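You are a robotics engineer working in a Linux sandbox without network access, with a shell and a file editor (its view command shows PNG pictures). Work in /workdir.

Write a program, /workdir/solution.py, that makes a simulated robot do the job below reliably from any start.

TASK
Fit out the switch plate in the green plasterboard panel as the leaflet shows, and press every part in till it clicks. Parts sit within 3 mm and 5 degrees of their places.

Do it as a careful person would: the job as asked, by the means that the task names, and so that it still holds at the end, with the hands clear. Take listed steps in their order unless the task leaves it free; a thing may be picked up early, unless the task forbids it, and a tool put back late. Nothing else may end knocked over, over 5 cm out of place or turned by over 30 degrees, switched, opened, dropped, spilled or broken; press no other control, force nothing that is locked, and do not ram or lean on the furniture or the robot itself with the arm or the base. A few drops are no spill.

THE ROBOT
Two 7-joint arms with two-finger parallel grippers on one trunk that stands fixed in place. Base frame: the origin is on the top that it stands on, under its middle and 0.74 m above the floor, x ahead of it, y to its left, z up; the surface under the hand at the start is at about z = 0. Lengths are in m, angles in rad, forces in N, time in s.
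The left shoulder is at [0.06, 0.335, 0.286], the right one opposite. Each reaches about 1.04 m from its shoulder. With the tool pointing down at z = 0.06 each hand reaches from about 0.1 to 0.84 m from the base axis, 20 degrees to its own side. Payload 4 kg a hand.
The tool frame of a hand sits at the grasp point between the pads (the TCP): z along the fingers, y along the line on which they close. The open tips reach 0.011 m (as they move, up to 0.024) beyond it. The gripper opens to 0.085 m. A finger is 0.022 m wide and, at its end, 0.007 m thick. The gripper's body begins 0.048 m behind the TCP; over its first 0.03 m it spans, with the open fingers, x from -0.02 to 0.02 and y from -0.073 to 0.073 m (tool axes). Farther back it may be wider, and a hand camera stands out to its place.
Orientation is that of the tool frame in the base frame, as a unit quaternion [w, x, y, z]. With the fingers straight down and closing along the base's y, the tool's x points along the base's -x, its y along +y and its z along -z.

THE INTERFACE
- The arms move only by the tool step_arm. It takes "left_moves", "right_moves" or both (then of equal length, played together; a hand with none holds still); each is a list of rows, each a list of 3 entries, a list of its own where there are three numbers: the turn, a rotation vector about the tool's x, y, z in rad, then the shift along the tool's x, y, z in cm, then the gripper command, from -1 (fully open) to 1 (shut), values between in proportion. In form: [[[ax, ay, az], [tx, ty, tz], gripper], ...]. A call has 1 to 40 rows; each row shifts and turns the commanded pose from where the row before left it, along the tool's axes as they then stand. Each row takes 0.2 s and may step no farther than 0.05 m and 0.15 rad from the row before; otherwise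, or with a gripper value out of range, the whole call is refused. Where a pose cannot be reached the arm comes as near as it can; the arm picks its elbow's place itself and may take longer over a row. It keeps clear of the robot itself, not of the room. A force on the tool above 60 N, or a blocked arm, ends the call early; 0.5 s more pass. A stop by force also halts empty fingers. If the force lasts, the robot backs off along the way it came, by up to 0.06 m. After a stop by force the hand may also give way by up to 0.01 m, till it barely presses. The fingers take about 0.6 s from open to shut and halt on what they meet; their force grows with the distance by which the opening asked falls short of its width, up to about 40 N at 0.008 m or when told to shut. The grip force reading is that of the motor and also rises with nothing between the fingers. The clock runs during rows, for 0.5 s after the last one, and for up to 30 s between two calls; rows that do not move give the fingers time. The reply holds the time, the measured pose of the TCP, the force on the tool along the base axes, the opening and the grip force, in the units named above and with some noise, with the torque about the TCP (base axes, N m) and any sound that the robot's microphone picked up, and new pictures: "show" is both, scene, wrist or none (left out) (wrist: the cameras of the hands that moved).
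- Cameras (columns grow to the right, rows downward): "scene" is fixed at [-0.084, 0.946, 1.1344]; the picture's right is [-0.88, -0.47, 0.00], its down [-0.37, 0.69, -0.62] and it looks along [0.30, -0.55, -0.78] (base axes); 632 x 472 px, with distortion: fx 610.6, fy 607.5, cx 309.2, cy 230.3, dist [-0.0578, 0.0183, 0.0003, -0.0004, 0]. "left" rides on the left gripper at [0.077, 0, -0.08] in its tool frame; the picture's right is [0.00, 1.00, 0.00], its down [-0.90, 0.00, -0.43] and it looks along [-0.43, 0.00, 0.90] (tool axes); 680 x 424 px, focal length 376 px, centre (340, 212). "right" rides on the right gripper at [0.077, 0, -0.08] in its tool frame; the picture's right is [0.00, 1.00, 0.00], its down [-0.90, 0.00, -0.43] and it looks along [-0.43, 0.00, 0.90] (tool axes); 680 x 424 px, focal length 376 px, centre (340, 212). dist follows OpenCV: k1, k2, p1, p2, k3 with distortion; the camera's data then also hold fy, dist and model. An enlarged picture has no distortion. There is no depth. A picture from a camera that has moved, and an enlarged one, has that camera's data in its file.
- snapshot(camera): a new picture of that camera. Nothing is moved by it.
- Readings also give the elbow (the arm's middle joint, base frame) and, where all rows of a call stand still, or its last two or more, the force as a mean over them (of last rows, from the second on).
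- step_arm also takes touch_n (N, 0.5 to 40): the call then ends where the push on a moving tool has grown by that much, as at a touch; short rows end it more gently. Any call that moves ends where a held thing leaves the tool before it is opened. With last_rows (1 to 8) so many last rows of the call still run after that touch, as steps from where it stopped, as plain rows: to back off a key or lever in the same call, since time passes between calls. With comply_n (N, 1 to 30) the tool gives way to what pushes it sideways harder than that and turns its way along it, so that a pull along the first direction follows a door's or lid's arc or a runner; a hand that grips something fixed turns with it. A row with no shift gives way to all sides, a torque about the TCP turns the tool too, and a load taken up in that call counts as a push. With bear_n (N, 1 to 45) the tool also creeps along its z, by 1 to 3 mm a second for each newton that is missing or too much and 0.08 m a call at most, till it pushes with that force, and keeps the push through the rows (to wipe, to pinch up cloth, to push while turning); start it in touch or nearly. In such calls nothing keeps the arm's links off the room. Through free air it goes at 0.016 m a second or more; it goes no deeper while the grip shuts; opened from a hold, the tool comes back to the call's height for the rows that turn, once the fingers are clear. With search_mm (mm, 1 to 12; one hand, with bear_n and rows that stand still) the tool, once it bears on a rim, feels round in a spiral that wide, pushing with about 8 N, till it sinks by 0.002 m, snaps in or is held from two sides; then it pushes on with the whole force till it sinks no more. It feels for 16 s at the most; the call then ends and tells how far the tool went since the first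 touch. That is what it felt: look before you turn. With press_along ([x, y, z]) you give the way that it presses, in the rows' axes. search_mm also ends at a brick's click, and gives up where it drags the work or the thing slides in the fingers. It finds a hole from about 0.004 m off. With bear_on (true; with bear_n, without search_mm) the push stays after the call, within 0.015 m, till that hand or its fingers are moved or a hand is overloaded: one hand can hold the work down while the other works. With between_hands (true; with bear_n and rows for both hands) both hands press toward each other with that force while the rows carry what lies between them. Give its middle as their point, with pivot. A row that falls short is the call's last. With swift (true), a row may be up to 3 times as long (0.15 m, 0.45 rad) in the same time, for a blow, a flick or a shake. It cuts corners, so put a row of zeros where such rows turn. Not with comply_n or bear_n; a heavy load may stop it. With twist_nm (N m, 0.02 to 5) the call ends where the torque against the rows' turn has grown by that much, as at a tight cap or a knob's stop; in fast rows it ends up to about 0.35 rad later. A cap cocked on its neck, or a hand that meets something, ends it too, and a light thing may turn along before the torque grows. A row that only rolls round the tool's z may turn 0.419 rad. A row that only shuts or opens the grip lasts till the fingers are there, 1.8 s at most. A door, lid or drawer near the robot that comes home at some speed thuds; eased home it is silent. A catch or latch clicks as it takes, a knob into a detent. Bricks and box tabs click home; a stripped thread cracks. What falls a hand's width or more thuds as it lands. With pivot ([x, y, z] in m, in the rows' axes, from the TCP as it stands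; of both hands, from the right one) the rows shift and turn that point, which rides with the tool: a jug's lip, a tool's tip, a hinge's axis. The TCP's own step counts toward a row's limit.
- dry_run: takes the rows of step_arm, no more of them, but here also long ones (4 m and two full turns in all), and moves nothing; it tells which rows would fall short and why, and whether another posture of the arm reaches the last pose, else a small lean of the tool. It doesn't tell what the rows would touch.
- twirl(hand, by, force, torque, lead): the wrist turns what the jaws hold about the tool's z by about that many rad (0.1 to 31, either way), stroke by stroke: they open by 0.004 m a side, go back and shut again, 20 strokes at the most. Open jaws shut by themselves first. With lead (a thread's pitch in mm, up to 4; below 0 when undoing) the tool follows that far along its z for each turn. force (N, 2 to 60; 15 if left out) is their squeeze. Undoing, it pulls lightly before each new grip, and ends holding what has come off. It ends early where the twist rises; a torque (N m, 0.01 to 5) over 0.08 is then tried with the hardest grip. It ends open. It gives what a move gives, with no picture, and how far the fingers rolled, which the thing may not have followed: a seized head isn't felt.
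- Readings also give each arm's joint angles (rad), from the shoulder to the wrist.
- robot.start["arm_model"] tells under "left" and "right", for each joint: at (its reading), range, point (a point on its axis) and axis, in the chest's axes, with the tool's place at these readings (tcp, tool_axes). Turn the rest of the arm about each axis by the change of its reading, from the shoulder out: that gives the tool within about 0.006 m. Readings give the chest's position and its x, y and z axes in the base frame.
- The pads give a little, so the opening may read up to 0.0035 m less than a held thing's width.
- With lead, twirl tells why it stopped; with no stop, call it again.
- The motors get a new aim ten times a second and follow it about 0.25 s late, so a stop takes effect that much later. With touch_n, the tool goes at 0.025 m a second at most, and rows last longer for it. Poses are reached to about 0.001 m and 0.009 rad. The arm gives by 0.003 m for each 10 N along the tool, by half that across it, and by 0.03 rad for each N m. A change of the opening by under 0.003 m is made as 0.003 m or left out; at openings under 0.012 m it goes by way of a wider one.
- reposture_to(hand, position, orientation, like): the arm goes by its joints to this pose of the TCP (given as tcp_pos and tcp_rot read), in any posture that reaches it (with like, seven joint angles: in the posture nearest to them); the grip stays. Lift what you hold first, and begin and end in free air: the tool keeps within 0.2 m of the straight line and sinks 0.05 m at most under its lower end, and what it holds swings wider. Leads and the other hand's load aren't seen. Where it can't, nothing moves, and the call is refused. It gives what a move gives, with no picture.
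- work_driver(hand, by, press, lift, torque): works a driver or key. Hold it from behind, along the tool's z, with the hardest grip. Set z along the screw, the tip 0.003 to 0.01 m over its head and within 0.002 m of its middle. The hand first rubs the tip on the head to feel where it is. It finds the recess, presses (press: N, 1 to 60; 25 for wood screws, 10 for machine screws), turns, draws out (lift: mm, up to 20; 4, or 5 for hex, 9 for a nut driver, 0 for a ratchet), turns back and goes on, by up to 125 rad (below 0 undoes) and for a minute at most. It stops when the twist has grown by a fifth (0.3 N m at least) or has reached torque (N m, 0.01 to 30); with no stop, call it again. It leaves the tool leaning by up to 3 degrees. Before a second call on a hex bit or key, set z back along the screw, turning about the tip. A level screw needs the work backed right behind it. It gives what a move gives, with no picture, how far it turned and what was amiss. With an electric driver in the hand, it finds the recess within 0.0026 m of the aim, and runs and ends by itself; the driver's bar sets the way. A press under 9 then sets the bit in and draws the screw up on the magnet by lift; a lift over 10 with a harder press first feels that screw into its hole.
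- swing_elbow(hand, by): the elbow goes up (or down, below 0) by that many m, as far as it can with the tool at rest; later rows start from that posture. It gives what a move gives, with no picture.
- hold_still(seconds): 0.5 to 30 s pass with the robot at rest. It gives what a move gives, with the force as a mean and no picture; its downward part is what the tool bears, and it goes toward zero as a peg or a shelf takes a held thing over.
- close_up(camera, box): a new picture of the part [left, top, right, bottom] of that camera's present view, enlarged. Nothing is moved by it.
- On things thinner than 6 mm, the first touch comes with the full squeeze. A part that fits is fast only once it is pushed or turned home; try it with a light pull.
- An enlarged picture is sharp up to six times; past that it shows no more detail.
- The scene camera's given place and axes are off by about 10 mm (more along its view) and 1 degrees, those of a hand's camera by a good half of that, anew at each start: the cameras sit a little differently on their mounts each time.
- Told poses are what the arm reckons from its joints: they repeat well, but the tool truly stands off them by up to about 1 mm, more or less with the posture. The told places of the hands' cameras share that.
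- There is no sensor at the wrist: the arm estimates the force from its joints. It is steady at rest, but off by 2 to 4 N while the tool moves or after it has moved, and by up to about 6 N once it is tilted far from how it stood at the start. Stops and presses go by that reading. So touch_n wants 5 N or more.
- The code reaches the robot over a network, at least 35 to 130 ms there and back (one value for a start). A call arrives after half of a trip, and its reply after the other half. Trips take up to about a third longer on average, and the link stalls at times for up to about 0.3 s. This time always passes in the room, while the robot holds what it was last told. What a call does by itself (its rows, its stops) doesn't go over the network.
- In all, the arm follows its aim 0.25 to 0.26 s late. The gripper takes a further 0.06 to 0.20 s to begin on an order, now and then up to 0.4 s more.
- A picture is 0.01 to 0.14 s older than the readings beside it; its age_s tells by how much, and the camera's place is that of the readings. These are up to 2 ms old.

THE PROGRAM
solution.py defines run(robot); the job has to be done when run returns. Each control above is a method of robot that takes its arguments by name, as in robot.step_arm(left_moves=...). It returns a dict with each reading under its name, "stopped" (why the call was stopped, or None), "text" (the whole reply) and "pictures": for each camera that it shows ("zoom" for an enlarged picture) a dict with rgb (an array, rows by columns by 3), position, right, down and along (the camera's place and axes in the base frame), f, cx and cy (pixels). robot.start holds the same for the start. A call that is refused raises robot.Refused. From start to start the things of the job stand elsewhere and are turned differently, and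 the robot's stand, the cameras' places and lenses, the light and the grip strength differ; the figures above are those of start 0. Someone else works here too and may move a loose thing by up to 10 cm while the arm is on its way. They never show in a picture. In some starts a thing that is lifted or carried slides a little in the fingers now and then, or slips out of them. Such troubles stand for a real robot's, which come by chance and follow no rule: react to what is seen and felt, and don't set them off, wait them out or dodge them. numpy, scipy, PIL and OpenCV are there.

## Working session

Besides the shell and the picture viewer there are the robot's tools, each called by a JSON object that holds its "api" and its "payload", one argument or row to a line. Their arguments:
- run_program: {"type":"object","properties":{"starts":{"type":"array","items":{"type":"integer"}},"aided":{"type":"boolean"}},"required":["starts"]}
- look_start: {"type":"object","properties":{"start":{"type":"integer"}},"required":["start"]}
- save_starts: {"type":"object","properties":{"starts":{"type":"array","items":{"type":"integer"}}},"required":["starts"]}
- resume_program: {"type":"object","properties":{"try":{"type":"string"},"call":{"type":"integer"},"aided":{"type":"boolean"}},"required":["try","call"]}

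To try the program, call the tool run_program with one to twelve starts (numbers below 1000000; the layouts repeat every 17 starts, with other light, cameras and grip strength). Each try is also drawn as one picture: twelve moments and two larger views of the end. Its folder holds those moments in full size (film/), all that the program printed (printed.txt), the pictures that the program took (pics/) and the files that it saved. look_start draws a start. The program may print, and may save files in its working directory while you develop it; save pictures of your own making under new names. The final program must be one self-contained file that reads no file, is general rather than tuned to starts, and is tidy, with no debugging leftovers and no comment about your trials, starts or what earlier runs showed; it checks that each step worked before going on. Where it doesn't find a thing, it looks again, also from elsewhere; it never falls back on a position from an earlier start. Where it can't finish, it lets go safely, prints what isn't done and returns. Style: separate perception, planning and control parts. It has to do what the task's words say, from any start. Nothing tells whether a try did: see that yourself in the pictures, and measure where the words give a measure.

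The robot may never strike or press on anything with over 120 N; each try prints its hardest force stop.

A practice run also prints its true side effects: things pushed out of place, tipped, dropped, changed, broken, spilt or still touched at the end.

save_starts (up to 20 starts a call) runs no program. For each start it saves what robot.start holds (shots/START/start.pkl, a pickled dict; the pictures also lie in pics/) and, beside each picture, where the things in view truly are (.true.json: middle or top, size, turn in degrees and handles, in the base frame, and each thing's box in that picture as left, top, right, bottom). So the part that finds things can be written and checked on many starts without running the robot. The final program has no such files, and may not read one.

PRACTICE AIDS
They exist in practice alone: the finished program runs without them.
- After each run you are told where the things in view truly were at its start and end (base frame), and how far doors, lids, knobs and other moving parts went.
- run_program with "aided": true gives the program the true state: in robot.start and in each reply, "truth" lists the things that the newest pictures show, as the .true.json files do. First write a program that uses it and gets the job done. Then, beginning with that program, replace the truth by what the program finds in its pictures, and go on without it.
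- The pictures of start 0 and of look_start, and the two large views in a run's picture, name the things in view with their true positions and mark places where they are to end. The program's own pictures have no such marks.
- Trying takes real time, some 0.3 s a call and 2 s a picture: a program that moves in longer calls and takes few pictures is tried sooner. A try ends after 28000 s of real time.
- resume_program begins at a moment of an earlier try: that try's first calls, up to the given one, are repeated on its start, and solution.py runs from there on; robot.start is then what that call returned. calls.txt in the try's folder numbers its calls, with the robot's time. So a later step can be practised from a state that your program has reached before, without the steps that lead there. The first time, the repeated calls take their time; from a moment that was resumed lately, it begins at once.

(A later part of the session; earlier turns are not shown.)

```bash
cd /workdir && wc -l src/*.py && cat build.py && cat src/a_geometry.py src/b_shapes.py
```

```text
   107 src/a_geometry.py
   261 src/b_shapes.py
   201 src/c1_edges.py
   120 src/c2_colours.py
   219 src/c3_search.py
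   161 src/d1_kinematics.py
   356 src/d2_grasps.py
    65 src/dev.py
   177 src/e_control.py
   180 src/f_looking.py
   277 src/g_job.py
  2124 total
import sys,glob,os
# build.py OUT [dev] [extra files...]
out=sys.argv[1]; rest=sys.argv[2:]
parts=sorted(f for f in glob.glob('/workdir/src/*.py') if not f.endswith('dev.py'))
text=''.join(open(f).read() for f in parts)
if 'dev' in rest:
    text+=open('/workdir/src/dev.py').read(); rest.remove('dev')
for f in rest: text+='\n'+open(f).read()
open(out,'w').write(text)
"""Fit out the switch plate in the plasterboard panel, in the order of the leaflet.

The file has five parts: geometry, the shapes of the parts, perception, planning and control.
Poses are 4 x 4 matrices in the base frame; lengths are in m unless a table says mm.
"""
import collections
import contextlib
import copy
import functools
import itertools
import re

import cv2
import numpy as np
from scipy.optimize import least_squares, linear_sum_assignment
from scipy.spatial.transform import Rotation

# ======================================================================================
# Geometry
# ======================================================================================

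MM = 1e-3
UP = np.array([0.0, 0.0, 1.0])


def unit(v):
    return v / np.maximum(np.linalg.norm(v, axis=-1, keepdims=True), 1e-12)


def dot(a, b):
    return (a * b).sum(-1)


def wrap(angle):
    return (angle + np.pi) % (2 * np.pi) - np.pi


def rot(vector):
    return Rotation.from_rotvec(vector).as_matrix()


def rotvec(matrix):
    return Rotation.from_matrix(matrix).as_rotvec()


def pose(R=np.eye(3), p=(0.0, 0.0, 0.0)):
    R, p = np.asarray(R), np.asarray(p)
    T = np.zeros(np.broadcast_shapes(R.shape[:-2], p.shape[:-1]) + (4, 4))
    T[..., :3, :3], T[..., :3, 3], T[..., 3, 3] = R, p, 1.0
    return T


def shift(x=0.0, y=0.0, z=0.0):
    return pose(p=np.stack(np.broadcast_arrays(x, y, z), -1))


def turn(axis, angle):
    angle = np.asarray(angle, float)
    vectors = angle.reshape(-1, 1) * np.eye(3)["xyz".index(axis)]
    return pose(rot(vectors).reshape(angle.shape + (3, 3)))


def inv(T):
    R = np.swapaxes(T[..., :3, :3], -1, -2)
    return pose(R, -(R @ T[..., :3, 3:])[..., 0])


def apply(T, points):
    """Points (n, 3) or one point carried by one pose or by a stack of poses."""
    points = np.asarray(points, float)
    moved = np.atleast_2d(points) @ np.swapaxes(T[..., :3, :3], -1, -2) + T[..., None, :3, 3]
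    return moved[..., 0, :] if points.ndim == 1 else moved


def nudge(T, step):
    """The pose after a small turn and shift (six numbers) in its own axes."""
    return T @ pose(rot(step[:3]), step[3:6])


def raised(T, height):
    return shift(z=height) @ T


def yaw_of(T):
    return np.arctan2(T[..., 1, 0], T[..., 0, 0])


def tilt_of(T):
    return np.arccos(np.clip(T[..., 2, 2], -1, 1))


def levelled(T):
    return shift(*T[:3, 3]) @ turn("z", yaw_of(T))


def apart(A, B):
    """Distance and angle between two poses."""
    cosine = ((A[..., :3, :3] * B[..., :3, :3]).sum((-1, -2)) - 1) / 2
    return np.linalg.norm(A[..., :3, 3] - B[..., :3, 3], axis=-1), np.arccos(np.clip(cosine, -1, 1))


def grid(*axes):
    """Every combination of the values, as one flat array for each axis."""
    return [a.ravel() for a in np.meshgrid(*axes, indexing="ij")]


FINGERS_DOWN = turn("x", np.pi)


# ======================================================================================
# Shapes (all sizes here in mm)
# ======================================================================================

OUTLINE, MARK = 0, 1    # kinds of edge: MARK edges tell look-alike parts and poses apart


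def rectangle(width, length, x=0.0, y=0.0):
    return np.array([[-width, -length], [width, -length], [width, length], [-width, length]]) / 2 + [x, y]


def circle(diameter, x=0.0, y=0.0, corners=24):
    angles = np.arange(corners) * 2 * np.pi / corners
    return np.c_[np.cos(angles), np.sin(angles)] * diameter / 2 * (1 + 3.2 / corners ** 2) + [x, y]


class Boxes:
    """A set of oriented boxes: poses (n, 4, 4) and half sizes (n, 3), in m."""

    def __init__(self, poses=np.zeros((0, 4, 4)), halves=np.zeros((0, 3))):
        self.poses, self.halves = poses, halves

    @classmethod
    def spanning(cls, *spans):
        """Boxes given as (x0, x1, y0, y1, z0, z1) in mm."""
        spans = np.array(spans, float).reshape(-1, 3, 2) * MM
        return cls(pose(p=spans.mean(2)), np.abs(spans[..., 1] - spans[..., 0]) / 2)

    def at(self, T):
        return Boxes(T @ self.poses, self.halves)

    def __add__(self, other):
        return Boxes(np.concatenate([self.poses, other.poses]), np.concatenate([self.halves, other.halves]))

    def corners(self):
        signs = np.array(list(itertools.product((-1, 1), repeat=3)))
        return apply(self.poses, signs * self.halves[:, None])


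class Shape:
    """A rigid thing: convex solids that hide, boxes that collide, and points along its edges."""

    def __init__(self, spacing=1.5):
        self.spacing = spacing
        self.solids, self.tips, self.tip_faces = [], np.zeros((0, 3)), np.zeros((0, 3, 3))
        self.boxes = Boxes()
        self.well = (0.0, 0.0)      # radius and top of a round recess that can be looked into
        self._samples = []

    def solid(self, outline, z0, z1):
        along = unit(np.roll(outline, -1, 0) - outline)
        sides = np.c_[along[:, 1], -along[:, 0], np.zeros(len(along))]
        offsets = np.r_[dot(sides[:, :2], outline), z1, -z0]
        corners = np.vstack([np.c_[outline, np.full(len(outline), z)] for z in (z0, z1)])
        self.solids.append((np.vstack([sides, UP, -UP]), offsets * MM, corners * MM))
        every = 1 + len(outline) // 16
        for z, face in ((z0, -UP), (z1, UP)):
            faces = np.stack([np.roll(sides, 1, 0), sides, np.broadcast_to(face, sides.shape)], 1)
            self.tips = np.vstack([self.tips, np.c_[outline, np.full(len(outline), z)][::every] * MM])
            self.tip_faces = np.vstack([self.tip_faces, faces[::every]])
        low, high = outline.min(0), outline.max(0)
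        self.boxes += Boxes.spanning(low[0], high[0], low[1], high[1], z0, z1)
        return self

    def edge(self, a, b, face1, face2, fillet=0.0, trim=0.8, limb=False, tag=OUTLINE):
        """A straight edge between two faces; a limb edge shows only where it is on the outline."""
        length = np.linalg.norm(b - a)
        trim = min(trim, length / 2)
        count = max(1, int((length - 2 * trim) / self.spacing))
        along = (b - a) / length
        for k in range(count):
            point = a + along * (trim + (length - 2 * trim) * (k + 0.5) / count)
            self._samples.append(np.r_[point * MM, along, face1, face2, fillet * MM, limb, tag])

    def rim(self, outline, z, facing=1, wall=1, fillet=0.0, tag=OUTLINE):
        """A level ring of edges. wall: 1 round a solid, -1 round a hole, 0 for a printed line."""
        top = UP * facing
        for a, b in zip(outline, np.roll(outline, -1, 0)):
            along = unit(b - a)
            side = np.array([along[1], -along[0], 0.0]) * wall if wall else top
            self.edge(np.r_[a, z], np.r_[b, z], top, side, fillet, 0.8 * (len(outline) == 4), tag=tag)
        return self

    def prism(self, outline, z0, z1, fillet=0.4, tag=OUTLINE):
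        self.solid(outline, z0, z1).rim(outline, z1, 1, 1, fillet, tag).rim(outline, z0, -1, 1, fillet, tag)
        sides, curved = self.solids[-1][0][:-2], len(outline) > 4
        for k, corner in enumerate(outline):
            self.edge(np.r_[corner, z0], np.r_[corner, z1], sides[k - 1], sides[k],
                      0.0 if curved else fillet, limb=curved, tag=tag)
        return self

    def end_marks(self, outline, y):
        """A line printed on both end faces; the outline is given in x and z."""
        for sign in (-1, 1):
            face = np.array([0.0, sign, 0.0])
            for a, b in zip(outline, np.roll(outline, -1, 0)):
                self.edge(np.array([a[0], sign * y, a[1]]), np.array([b[0], sign * y, b[1]]),
                          face, face, trim=0.0, tag=MARK)
        return self

    def add(self, other, offset):
        """Take in the solids and edges of another shape, shifted by an offset in m."""
        self.solids += [(normals, offsets + normals @ offset, corners + offset) for normals, offsets, corners in other.solids]
        self.boxes += other.boxes.at(shift(*offset))
        self._samples += [np.r_[sample[:3] + offset, sample[3:]] for sample in other._samples]
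        return self

    def finished(self):
        table = np.array(self._samples)
        self.points, self.tangents, self.face1, self.face2 = (table[:, k:k + 3] for k in (0, 3, 6, 9))
        self.fillets, self.limbs, self.tags = table[:, 12], table[:, 13] > 0, table[:, 14]
        self.corners = np.vstack([corners for _, _, corners in self.solids])
        self.middle = (self.corners.min(0) + self.corners.max(0)) / 2
        self.radius = np.linalg.norm(self.corners - self.middle, axis=1).max()
        self.round = all(len(offsets) > 6 for _, offsets, _ in self.solids)
        return self


PANEL_TOP = 60 * MM
BOARD_TOP, BOARD_HALF = 9 * MM, np.array([160, 120]) * MM
WINDOWS = (-106.5, -35.5, 35.5, 106.5)      # along the panel, which has its red stripe at -y
HALF_WINDOW = 11.3


def panel_shape():
    shape = Shape(4).solid(rectangle(330, 170), -60, 0)
    shape.rim(rectangle(330, 170), 0, fillet=0.3)
    return shape.rim(rectangle(119.6, 11.7, 0, -70), 0, wall=0, tag=MARK).finished()


def board_shape():
    return Shape(6).solid(rectangle(320, 240), -9, 0).rim(rectangle(320, 240), 0, fillet=0.5).finished()


def leaflet_shape():
    """The strip behind the leaflet's foot, which lies along y; its boxes are those of the leaning sheet."""
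    shape = Shape(6).solid(rectangle(60, 420, 30), 0, 1).rim(rectangle(60, 420, 30), 0).finished()
    shape.boxes = Boxes.spanning(-2, 120, -214, 214, 0, 290).at(turn("y", 0.35))
    return shape


def frame_shape(length, width, thickness, window, depth):
    """A plate with four windows; z = 0 is its top."""
    shape = Shape(3)
    outline, rail = rectangle(length, width), (width - window) / 2
    shape.rim(outline, 0, 1, 1, 0.3).rim(outline, -thickness, -1, 1, 0.3)
    for sign in (-1, 1):
        shape.solid(rectangle(length, rail, 0, sign * (width - rail) / 2), -thickness, 0)
    limits = [-length / 2] + [x + sign * window / 2 for x in WINDOWS for sign in (-1, 1)] + [length / 2]
    for x0, x1 in zip(limits[::2], limits[1::2]):
        shape.solid(rectangle(x1 - x0, window, (x0 + x1) / 2), -thickness, 0)
    for x in WINDOWS:
        shape.rim(rectangle(window, window, x), 0, wall=-1)
    for sign in (-1, 1) if depth > thickness else ():
        shape.solid(rectangle(264, 27 - window / 2, 0, sign * (27 + window / 2) / 2), -depth, -thickness)
    return shape.finished()


def module_body(width):
    """The part of a module below its flange; z = 0 is the underside of the flange."""
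    shape = Shape().prism(rectangle(width - 3.4, 40), -25, 0, 0.8)
    for z in (-8.0, -17.0):
        shape.end_marks(circle(4.7, 0, z, 10), 20.2)
    return shape


def module_shape(width):
    return module_body(width).prism(rectangle(width, 44.6), 0, 7, 0.3).prism(rectangle(width - 6, 38.6), 7, 11, 0.7)


def cover_shape(width, height=9.0):
    shape = Shape().prism(rectangle(width, 44.6), 0, height)
    return shape.rim(rectangle(width - 5, 39.6), 0, -1, -1, tag=MARK)


def socket_shape():
    shape = module_body(44.6).prism(rectangle(44.6, 44.6), 0, 16).rim(circle(38.4, corners=40), 16, wall=-1)
    shape.well = (19.2 * MM, 16 * MM)
    for x in (-9.5, 9.5):
        shape.rim(circle(5.3, x, corners=10), 1, wall=0, tag=MARK)
    return shape.finished()


SHAPES = {
    "panel": panel_shape(),
    "board": board_shape(),
    "leaflet": leaflet_shape(),
    "support frame": frame_shape(286, 60, 5, 45.4, 11),
    "front frame": frame_shape(296, 80, 13, 46.4, 13),
    "socket": socket_shape(),
    "switch": module_shape(22).rim(rectangle(8, 18), 11, wall=0).finished(),
    "aerial module": module_shape(22).prism(circle(9.6), 11, 17.5, 0).finished(),
    "data module": module_shape(22).prism(rectangle(13.4, 16), 11, 16, 0.2).finished(),
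    "dimmer": module_shape(44.6).prism(circle(6, corners=12), 11, 25, 0.5).finished(),
    "rocker": cover_shape(22, 8.5).solid(rectangle(20.2, 43), 8.5, 9.7).rim(rectangle(20.2, 43), 9.7).finished(),
    "round-hole cover": cover_shape(22).rim(circle(10.8), 9, wall=-1, tag=MARK).finished(),
    "square-hole cover": cover_shape(22).rim(rectangle(14.5, 17.2), 9, wall=-1, tag=MARK).finished(),
    "dimmer cover": cover_shape(44.6).rim(circle(8, corners=16), 9, wall=-1).finished(),
    "knob": Shape().prism(circle(30.2, corners=48), 0, 15.3, 0.7).rim(circle(6.5, corners=12), 0, -1, -1, tag=MARK).finished(),
    "dust stopper": Shape().prism(circle(36.8, corners=48), 0, 11, 0).prism(circle(15.8), 11, 27, 2.2).finished(),
}

FRAMES = ("support frame", "front frame")
SMALL_PARTS = tuple(SHAPES)[5:]

# The leaflet's steps: each part with its seat, along the panel and above the panel's top.
STEPS = [(kind, (x * MM, 0.0, z * MM)) for kind, x, z in (
    ("support frame", 0, 5),
    ("socket", WINDOWS[0], 0.3), ("switch", WINDOWS[1] - HALF_WINDOW, 0.3), ("switch", WINDOWS[1] + HALF_WINDOW, 0.3),
    ("aerial module", WINDOWS[2] - HALF_WINDOW, 0.3), ("data module", WINDOWS[2] + HALF_WINDOW, 0.3),
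    ("dimmer", WINDOWS[3], 0.3),
    ("rocker", WINDOWS[1] + HALF_WINDOW, 7.0), ("rocker", WINDOWS[1] - HALF_WINDOW, 7.0),
    ("round-hole cover", WINDOWS[2] - HALF_WINDOW, 7.3), ("square-hole cover", WINDOWS[2] + HALF_WINDOW, 7.3),
    ("dimmer cover", WINDOWS[3], 7.3),
    ("front frame", 0, 13),
    ("dust stopper", WINDOWS[0], 1.3), ("knob", WINDOWS[3], 17.6))]
NARROW_MODULES = ("switch", "aerial module", "data module")      # they stand proud in the frame till pressed
SUNK_MODULES = (*NARROW_MODULES, "dimmer")                       # too deep in the frame to be held there
PANEL_BLOCKS = Boxes.spanning((-165, 165, -85, -28.3, -60, 0), (-165, 165, 28.3, 85, -60, 0), (-165, -133.3, -29, 29, -60, 0),
                              (133.3, 165, -29, 29, -60, 0), (-134, 134, -29, 29, -60, -35))      # the panel round its box


@functools.cache
def plate_shape(steps):
    """The panel with the parts of these steps on it."""
    shape = Shape(3).add(SHAPES["panel"], np.zeros(3)).rim(rectangle(266.5, 56.5), 0, wall=-1)
    for kind, seat in steps:
        shape.add(SHAPES[kind], np.array(seat))
    return shape.finished()


# The gripper: how far the finger tips reach beyond the TCP at each opening.
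OPENINGS = np.array([0, 8.8, 17.2, 25.2, 34.4, 42.4, 51.2, 59.2, 68.4, 76.4, 85.2]) * MM
TIP_REACH = np.array([23.8, 24.3, 24.2, 23.9, 23.2, 22.3, 20.8, 19.1, 16.8, 14.2, 10.8]) * MM
FULL_OPENING = OPENINGS[-1]
FINGER_WIDTH = 22 * MM
_LOOK = unit(np.array([-0.43, 0.0, 0.9028]))
CAMERA_MOUNT = pose(np.c_[[0, 1, 0], [-_LOOK[2], 0, _LOOK[0]], _LOOK], [0.077, 0, -0.08])
HAND_BODY = Boxes.spanning((-20, 20, -73, 73, -78, -45), (-40, 40, -45, 45, -145, -75),
                           (-48, 48, -48, 48, -360, -145), (20, 105, -40, 40, -130, -68))


def tip_reach(opening):
    return float(np.interp(opening, OPENINGS, TIP_REACH))


def finger_boxes(inner, outer=None, grow=0.0):
    """The room, in the tool frame, that the fingers sweep between two openings."""
    outer = inner if outer is None else outer
    a, b, tip = inner / 2 / MM - grow, outer / 2 / MM + grow, tip_reach(inner) / MM + grow
    spans = []
    for sign in (-1, 1):
        for half, thick, z0, z1 in ((11, 7.5, -40, 0), (11, 15.5, -42, -7), (14, 35, -65, -36)):
            spans.append((-half - grow, half + grow, sign * a, sign * (b + thick), tip + z0, tip + z1))
    return Boxes.spanning(*spans)


def hand_boxes(inner, outer=None):
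    return finger_boxes(inner, outer) + HAND_BODY
```

```bash
cd /workdir && cat src/c1_edges.py src/c2_colours.py
```

```text
# ======================================================================================
# Perception: fitting the edges of a shape to pictures
# ======================================================================================

PICTURE_SIZE, FOCAL_LENGTH = (680, 424), 375.7
COARSE = (2.0, 2.0, 1.5, 1.0, 1.0)          # search widths of successive fitting rounds, mm
FINE = (1.0, 0.7, 0.5, 0.4, 0.3, 0.3)
FREE = (1.0, 1.0, 1.0, 0.05, 0.05, 0.05)    # how far a fit may turn and shift from its guess
LEVEL = (1e-4, 1e-4, 1.0, 0.05, 0.05, 0.05)
ON_TABLE = (1e-4, 1e-4, 1.0, 0.05, 0.05, 1e-5)


class Eye:
    """What has been learnt about one hand camera: the error of its mount and its colour cast."""

    def __init__(self):
        self.mount_error = np.zeros(6)
        self.cast = np.zeros(2)


class View:
    """One picture with the pose of its camera; hand gives, in the tool frame, the boxes that block its view."""

    def __init__(self, picture, hand, eye):
        self.image = cv2.GaussianBlur(picture["rgb"].astype(np.float32), (0, 0), 0.7)
        axes = Rotation.from_matrix(np.c_[picture["right"], picture["down"], picture["along"]]).as_matrix()
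        self.told = pose(axes, picture["position"])
        self.tool = self.told @ inv(CAMERA_MOUNT)
        self.focal, self.centre = picture["f"], np.array([picture["cx"], picture["cy"]]) - 0.5
        self.eye, self.labels, self.changed, self.outline_only = eye, None, None, False
        self.fingers = hand.at(self.tool)
        self.update()

    def update(self):
        self.camera = nudge(self.told, self.eye.mount_error)
        self.origin, self._to_camera = self.camera[:3, 3], inv(self.camera)

    def depth(self, points):
        return apply(self._to_camera, points)[..., 2]

    def project(self, points):
        local = apply(self._to_camera, points)
        return local[..., :2] / np.maximum(local[..., 2:], 1e-3) * self.focal + self.centre

    def shows(self, pixels, border=4):
        return ((pixels >= border) & (pixels < np.array(self.image.shape[1::-1]) - border)).all(-1)

    def on_level(self, pixels, height):
        """Where the lines of sight through the pixels meet a level plane."""
        local = (np.asarray(pixels, float) - self.centre) / self.focal
        rays = np.concatenate([local, np.ones_like(local[..., :1])], -1) @ self.camera[:3, :3].T
        return self.origin + rays * (height - self.origin[2]) / np.minimum(rays[..., 2:], -0.05)


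def first_hit(normals, offsets, points, eye):
    """Whether the line from each point to the eye passes through a convex solid."""
    slope = (eye - points) @ normals.swapaxes(-1, -2)
    slope = np.where(np.abs(slope) < 1e-12, 1e-12, slope)
    crossing = (offsets - points @ normals.swapaxes(-1, -2)) / slope
    enters = np.maximum(np.where(slope < 0, crossing, -np.inf).max(-1), 0)
    return enters < np.minimum(np.where(slope > 0, crossing, np.inf).min(-1), 1)


def behind(boxes, points, eye):
    """Which of the points the boxes hide from the eye."""
    back = inv(boxes.poses)
    faces = np.vstack([np.eye(3), -np.eye(3)])
    offsets = np.tile(boxes.halves, 2)[:, None]
    return first_hit(faces, offsets, apply(back, points), apply(back, eye)[:, None]).any(0)


class Matches:
    """The visible edge points of a shape at a pose, each paired with the nearest edge in a picture."""

    def __init__(self, shape, T, view, width, hiders=Boxes()):
        self.view = view
        self._select(shape, T, hiders + view.fingers)
        self.count = len(self.index)
        self.weight = self.offset = np.zeros(self.count)
        if self.count:
            self._search(T, shape.tangents[self.index], width * MM)

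    def _select(self, shape, T, hiders):
        eye = apply(inv(T), self.view.origin)
        sight = unit(eye - shape.points)
        front1, front2 = dot(shape.face1, sight) > 0, dot(shape.face2, sight) > 0
        outline = front1 != front2
        ridge = unit(shape.face1 + shape.face2)
        outward = unit(np.cross(shape.tangents, sight))
        outward *= np.sign(dot(outward, ridge) + 1e-9)[:, None]
        rounding = np.where(outline[:, None], outward, ridge) - shape.face1 - shape.face2
        points = shape.points + shape.fillets[:, None] * rounding
        index = np.flatnonzero((front1 | front2) & (outline | ~(shape.limbs | self.view.outline_only)))
        index = index[self.view.shows(self.view.project(apply(T, points[index])))]
        radius, top = shape.well
        exits = shape.points + sight * (top - shape.points[:, 2:]) / np.maximum(sight[:, 2:], 1e-3)
        in_well = np.maximum(np.hypot(*exits.T[:2]), np.hypot(*shape.points.T[:2])) < radius
        for normals, offsets, _ in shape.solids:
            index = index[in_well[index] | ~first_hit(normals, offsets, shape.points[index] + 0.2 * MM * ridge[index], eye)]
        index = index[~behind(hiders, apply(T, points[index] + 0.3 * MM * ridge[index]), self.view.origin)]
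        self.index, self.points, self.outline, self.tags = index, points[index], outline[index], shape.tags[index]

    def _search(self, T, tangents, width):
        view, world = self.view, apply(T, self.points)
        self.pixels = view.project(world)
        along = unit(view.project(world + 1e-4 * tangents @ T[:3, :3].T) - self.pixels)
        self.normals = np.c_[-along[:, 1], along[:, 0]]
        self.scale = view.depth(world) / view.focal
        self.sigma = np.maximum(width / self.scale, 0.8)
        reach = min(int(np.ceil(3 * np.median(self.sigma))) + 2, 120)
        line = self.pixels[:, None] + np.arange(-reach, reach + 1)[:, None] * self.normals[:, None]
        a, b, c = (cv2.remap(view.image, (line + k * along[:, None]).astype(np.float32), None, cv2.INTER_LINEAR,
                             borderMode=cv2.BORDER_REPLICATE) for k in (-1.5, 0, 1.5))
        profile = (a + b + c) / 3
        across = np.linalg.norm(profile[:, 2:] - profile[:, :-2], axis=2) / 2
        askew = np.linalg.norm(a - c, axis=2)[:, 2:-2] / 3
        before, here, after = across[:, :-2], across[:, 1:-1], across[:, 2:]
        peak = (here > before) & (here >= after)
        offsets = np.arange(2 - reach, reach - 1) + peak * 0.5 * (before - after) / np.minimum(before - 2 * here + after, -1e-6)
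        weights = peak * here ** 2 / (here ** 2 + 25 + askew ** 2) * np.exp(-0.5 * (offsets / self.sigma[:, None]) ** 2)
        best = (np.arange(self.count), weights.argmax(1))
        self.offset, self.weight = offsets[best], weights[best]

    def pull(self):
        """How each offset, in units of its sigma, changes as its point moves in the camera's axes."""
        lever = -dot(self.normals, (self.pixels - self.view.centre) / self.view.focal)
        return np.c_[self.normals, lever] / (self.scale * self.sigma)[:, None]

    def pose_slopes(self, T):
        pull = self.pull() @ self.view.camera[:3, :3].T @ T[:3, :3]
        return np.c_[np.cross(self.points, pull), pull]

    def camera_slopes(self, T):
        pull = self.pull()
        return -np.c_[np.cross(apply(inv(self.view.camera) @ T, self.points), pull), pull]


def fit(shape, guess, views, widths, slack=FREE, hiders=Boxes()):
    """The pose near the guess at which the shape's edges lie on those of the pictures."""
    T, stiffness = guess, 1 / np.square(slack)
    for width in widths:
        moved = inv(guess) @ T
        normal, right = np.diag(stiffness), -stiffness * np.r_[rotvec(moved[:3, :3]), moved[:3, 3]]
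        for view in views:
            matches = Matches(shape, T, view, width, hiders)
            if matches.count:
                slopes = matches.pose_slopes(T)
                weighted = slopes.T * matches.weight / 4
                normal += weighted @ slopes
                right += weighted @ (matches.offset / matches.sigma)
        T = nudge(T, np.linalg.solve(normal, right))
    return T


def edge_support(shape, T, views, hiders=Boxes(), width=0.5, tag=None):
    """The share, 0 to 1, of the shape's visible edges (or of those with a tag) that the pictures bear out."""
    found = [Matches(shape, T, view, width, hiders) for view in views]
    weights = np.concatenate([m.weight if tag is None else m.weight[m.tags == tag] for m in found])
    return weights.sum() / (len(weights) + 3)


def best_fit(shape, guesses, views, slack=FREE, hiders=Boxes()):
    """Support and pose of the best of the fits from several guesses."""
    poses = [fit(shape, guess, views, widths, slack, hiders) for guess in guesses for widths in (COARSE + FINE, FINE)]
    return max(((edge_support(shape, T, views, hiders), T) for T in poses), key=lambda entry: entry[0])


def calibrate(eye, views, panels):
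    """Find the error of a camera's mount from views of the panel, given a rough panel pose in each."""
    shape = SHAPES["panel"]
    seen = [inv(view.camera) @ T for view, T in zip(views, panels)]
    start = shift(*panels[0][:2, 3], PANEL_TOP) @ turn("z", yaw_of(panels[0]))

    def panel_at(x):
        return start @ shift(x[6], x[7], 0) @ turn("z", x[8])

    x = np.zeros(9)
    for width in (1.5, 1.0, 0.7, 0.7):
        pairs = []
        for k, view in enumerate(views):
            T = fit(shape, view.camera @ seen[k], [view], (width,))
            seen[k] = inv(view.camera) @ T
            matches = Matches(shape, T, view, width)
            slopes = matches.camera_slopes(T)
            spread = np.linalg.inv((slopes.T * matches.weight) @ slopes + np.eye(6))
            pairs.append(np.linalg.cholesky(np.linalg.inv(4 * spread + np.diag([0.0015] * 3 + [0.0004] * 3) ** 2)).T)

        def misfit(x):
            rows = []
            for view, local, weight in zip(views, seen, pairs):
                error = inv(nudge(view.told, x[:6])) @ panel_at(x) @ inv(local)
                rows.append(weight @ np.r_[rotvec(error[:3, :3]), error[:3, 3]])
            return np.concatenate(rows + [x[:6] / ([0.02] * 3 + [0.02] * 3)])

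        x = least_squares(misfit, x, loss="soft_l1", f_scale=2.0, x_scale=1e-3).x
        eye.mount_error = x[:6]
        for view in views:
            view.update()
    return panel_at(x), np.linalg.norm(misfit(x)[:-6].reshape(-1, 6), axis=1)


# ======================================================================================
# Perception: colours and footprints
# ======================================================================================

# Colours as log(R / G), log(B / G), which light and shade leave unchanged.
COLOURS = {"green": (-0.06, -0.175), "wood": (0.18, -0.33), "table": (0.24, -0.22), "grey": (0.01, -0.06),
           "red": (0.90, -0.17), "blue": (-0.50, 0.45), "orange": (0.57, -0.95)}
MAP_LOW, MAP_SIZE, CELL = np.array([-0.04, -0.70]), (400, 700), 2 * MM


def chroma(rgb):
    return np.log(rgb[..., [0, 2]] + 2) - np.log(rgb[..., 1:2] + 2)


def colour_cast(views):
    """The colour cast that best explains panel, boards and table in the views."""
    step, bins = 0.005, 240
    pixels = np.concatenate([chroma(view.image[::3, ::3]).reshape(-1, 2) for view in views])
    counts = np.histogram2d(*pixels.T, bins, [(-step * bins / 2, step * bins / 2)] * 2)[0]
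    counts = np.log(cv2.GaussianBlur(counts, (0, 0), 2) + 1)
    casts = np.c_[tuple(grid(*[np.arange(-0.13, 0.13, step)] * 2))]
    score = sum(counts[tuple(np.int32((casts + COLOURS[name]) / step + bins / 2).T)] for name in ("green", "wood", "table"))
    return casts[score.argmax()]


def colour_mask(view, *names):
    """The pixels whose nearest known colour is one of those named; "changed" names those marked as changed."""
    if "changed" in names:
        return view.changed
    if view.labels is None:
        tint = cv2.GaussianBlur(chroma(view.image), (0, 0), 1.0) - view.eye.cast
        tint[(view.image[..., 0] > 245) & (tint[..., 1] < -0.28)] = COLOURS["orange"]     # its highlights are clipped
        view.labels = np.linalg.norm(tint[:, :, None] - np.array(list(COLOURS.values())), axis=3).argmin(2)
    return np.isin(view.labels, [list(COLOURS).index(name) for name in names])


def silhouette(view, *colours):
    """A copy of the view that shows nothing but the outline of what has these colours."""
    plain = copy.copy(view)
    mask = cv2.morphologyEx(np.float32(colour_mask(view, *colours)), cv2.MORPH_OPEN, np.ones((3, 3)))
    plain.image, plain.outline_only = np.dstack([cv2.GaussianBlur(100 * mask, (0, 0), 1)] * 3), True
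    return plain


def with_changes(view, panel, earlier, panel_then):
    """The view, with the pixels marked that differ, by more than a shadow, from an earlier view of the panel."""
    corners = np.c_[rectangle(330, 170), [5] * 4] * MM
    warp = cv2.getPerspectiveTransform(np.float32(earlier.project(apply(panel_then, corners))), np.float32(view.project(apply(panel, corners))))
    old = cv2.warpPerspective(earlier.image, warp, view.image.shape[1::-1], borderMode=cv2.BORDER_REPLICATE)
    on_panel = outline_mask(view, [apply(panel, corners)])
    old, new = np.log(old + 12), np.log(view.image + 12)
    old += np.median((new - old)[on_panel], axis=0)

    def excess(now, before):
        return now - np.clip(now, cv2.erode(before, np.ones((3, 3))), cv2.dilate(before, np.ones((3, 3))))

    light = excess(new.mean(2), old.mean(2))
    tint = np.linalg.norm(excess(*(cv2.GaussianBlur(image - image.mean(2, keepdims=True), (0, 0), 1) for image in (new, old))), axis=2)
    differs = ((light > 0.1) | (light < -0.4) | (tint > 0.05)) & ~outline_mask(view, view.fingers.corners(), 2)
    view.changed = cv2.morphologyEx(np.uint8(differs), cv2.MORPH_CLOSE, np.ones((7, 7))) > 0
    return view


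def outline_mask(view, bodies, grow=0):
    """The pixels covered by convex bodies, each given by its corners, and grow pixels round them."""
    mask = np.zeros(view.image.shape[:2], np.uint8)
    for corners in bodies:
        corners = corners[view.depth(corners) > 0.01]
        if len(corners) > 2:
            cv2.fillConvexPoly(mask, cv2.convexHull(np.int32(view.project(corners) * 8)), 1, shift=3)
    return cv2.dilate(mask, np.ones((2 * grow + 1,) * 2)) > 0


def solids_at(shape, T):
    return [apply(T, corners) for _, _, corners in shape.solids]


def cell_points(cells, height):
    cells = np.asarray(cells, float)
    return np.concatenate([MAP_LOW + cells * CELL, np.full_like(cells[..., :1], height)], -1)


def overhead(views, colours, height, hiders=()):
    """A map of a level plane: the share of the views that show the colours at each cell; nan if none sees it."""
    cells = np.moveaxis(np.indices(MAP_SIZE), 0, -1)
    points = cell_points(cells.reshape(-1, 2), height)
    votes, voters = np.zeros(len(points)), np.zeros(len(points))
    for view in views:
        pixels = view.project(points)
        inside = np.flatnonzero(view.shows(pixels))
        columns, rows = np.int32(pixels[inside] + 0.5).T
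        free = ~outline_mask(view, [*view.fingers.corners(), *hiders], 2)[rows, columns]
        votes[inside] += free & colour_mask(view, *colours)[rows, columns]
        voters[inside] += free
    return (votes / np.where(voters > 0, voters, np.nan)).reshape(cells.shape[:2])


def footprint(shape, T, size, origin):
    """The map cells that a shape covers at a pose; origin is the place of the first cell."""
    mask = np.zeros(size, np.uint8)
    for corners in solids_at(shape, T):
        cv2.fillConvexPoly(mask, cv2.convexHull(np.int32((corners[:, 1::-1] - origin[::-1]) / CELL * 8)), 1, shift=3)
    return mask


def match_footprint(chart, shape, height, yaws=np.arange(0, np.pi, np.pi / 60)):
    """The level pose at which the shape's footprint, with an empty ring round it, fits a map best."""
    half = int(shape.radius / CELL) + 8
    evidence = np.float32(np.nan_to_num(2 * chart - 1))
    found = []
    for yaw in yaws:
        inside = footprint(shape, turn("z", yaw), (2 * half + 1,) * 2, np.full(2, -half * CELL))
        ring = cv2.dilate(inside, np.ones((11, 11))) - inside
        template = np.float32(inside / inside.sum() - 0.5 * ring / ring.sum())
        score = cv2.filter2D(evidence, -1, template, borderType=cv2.BORDER_CONSTANT)
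        found.append((score.max(), yaw, np.unravel_index(score.argmax(), score.shape)))
    _, yaw, cell = max(found)
    return shift(*cell_points(cell, height)) @ turn("z", yaw)
```

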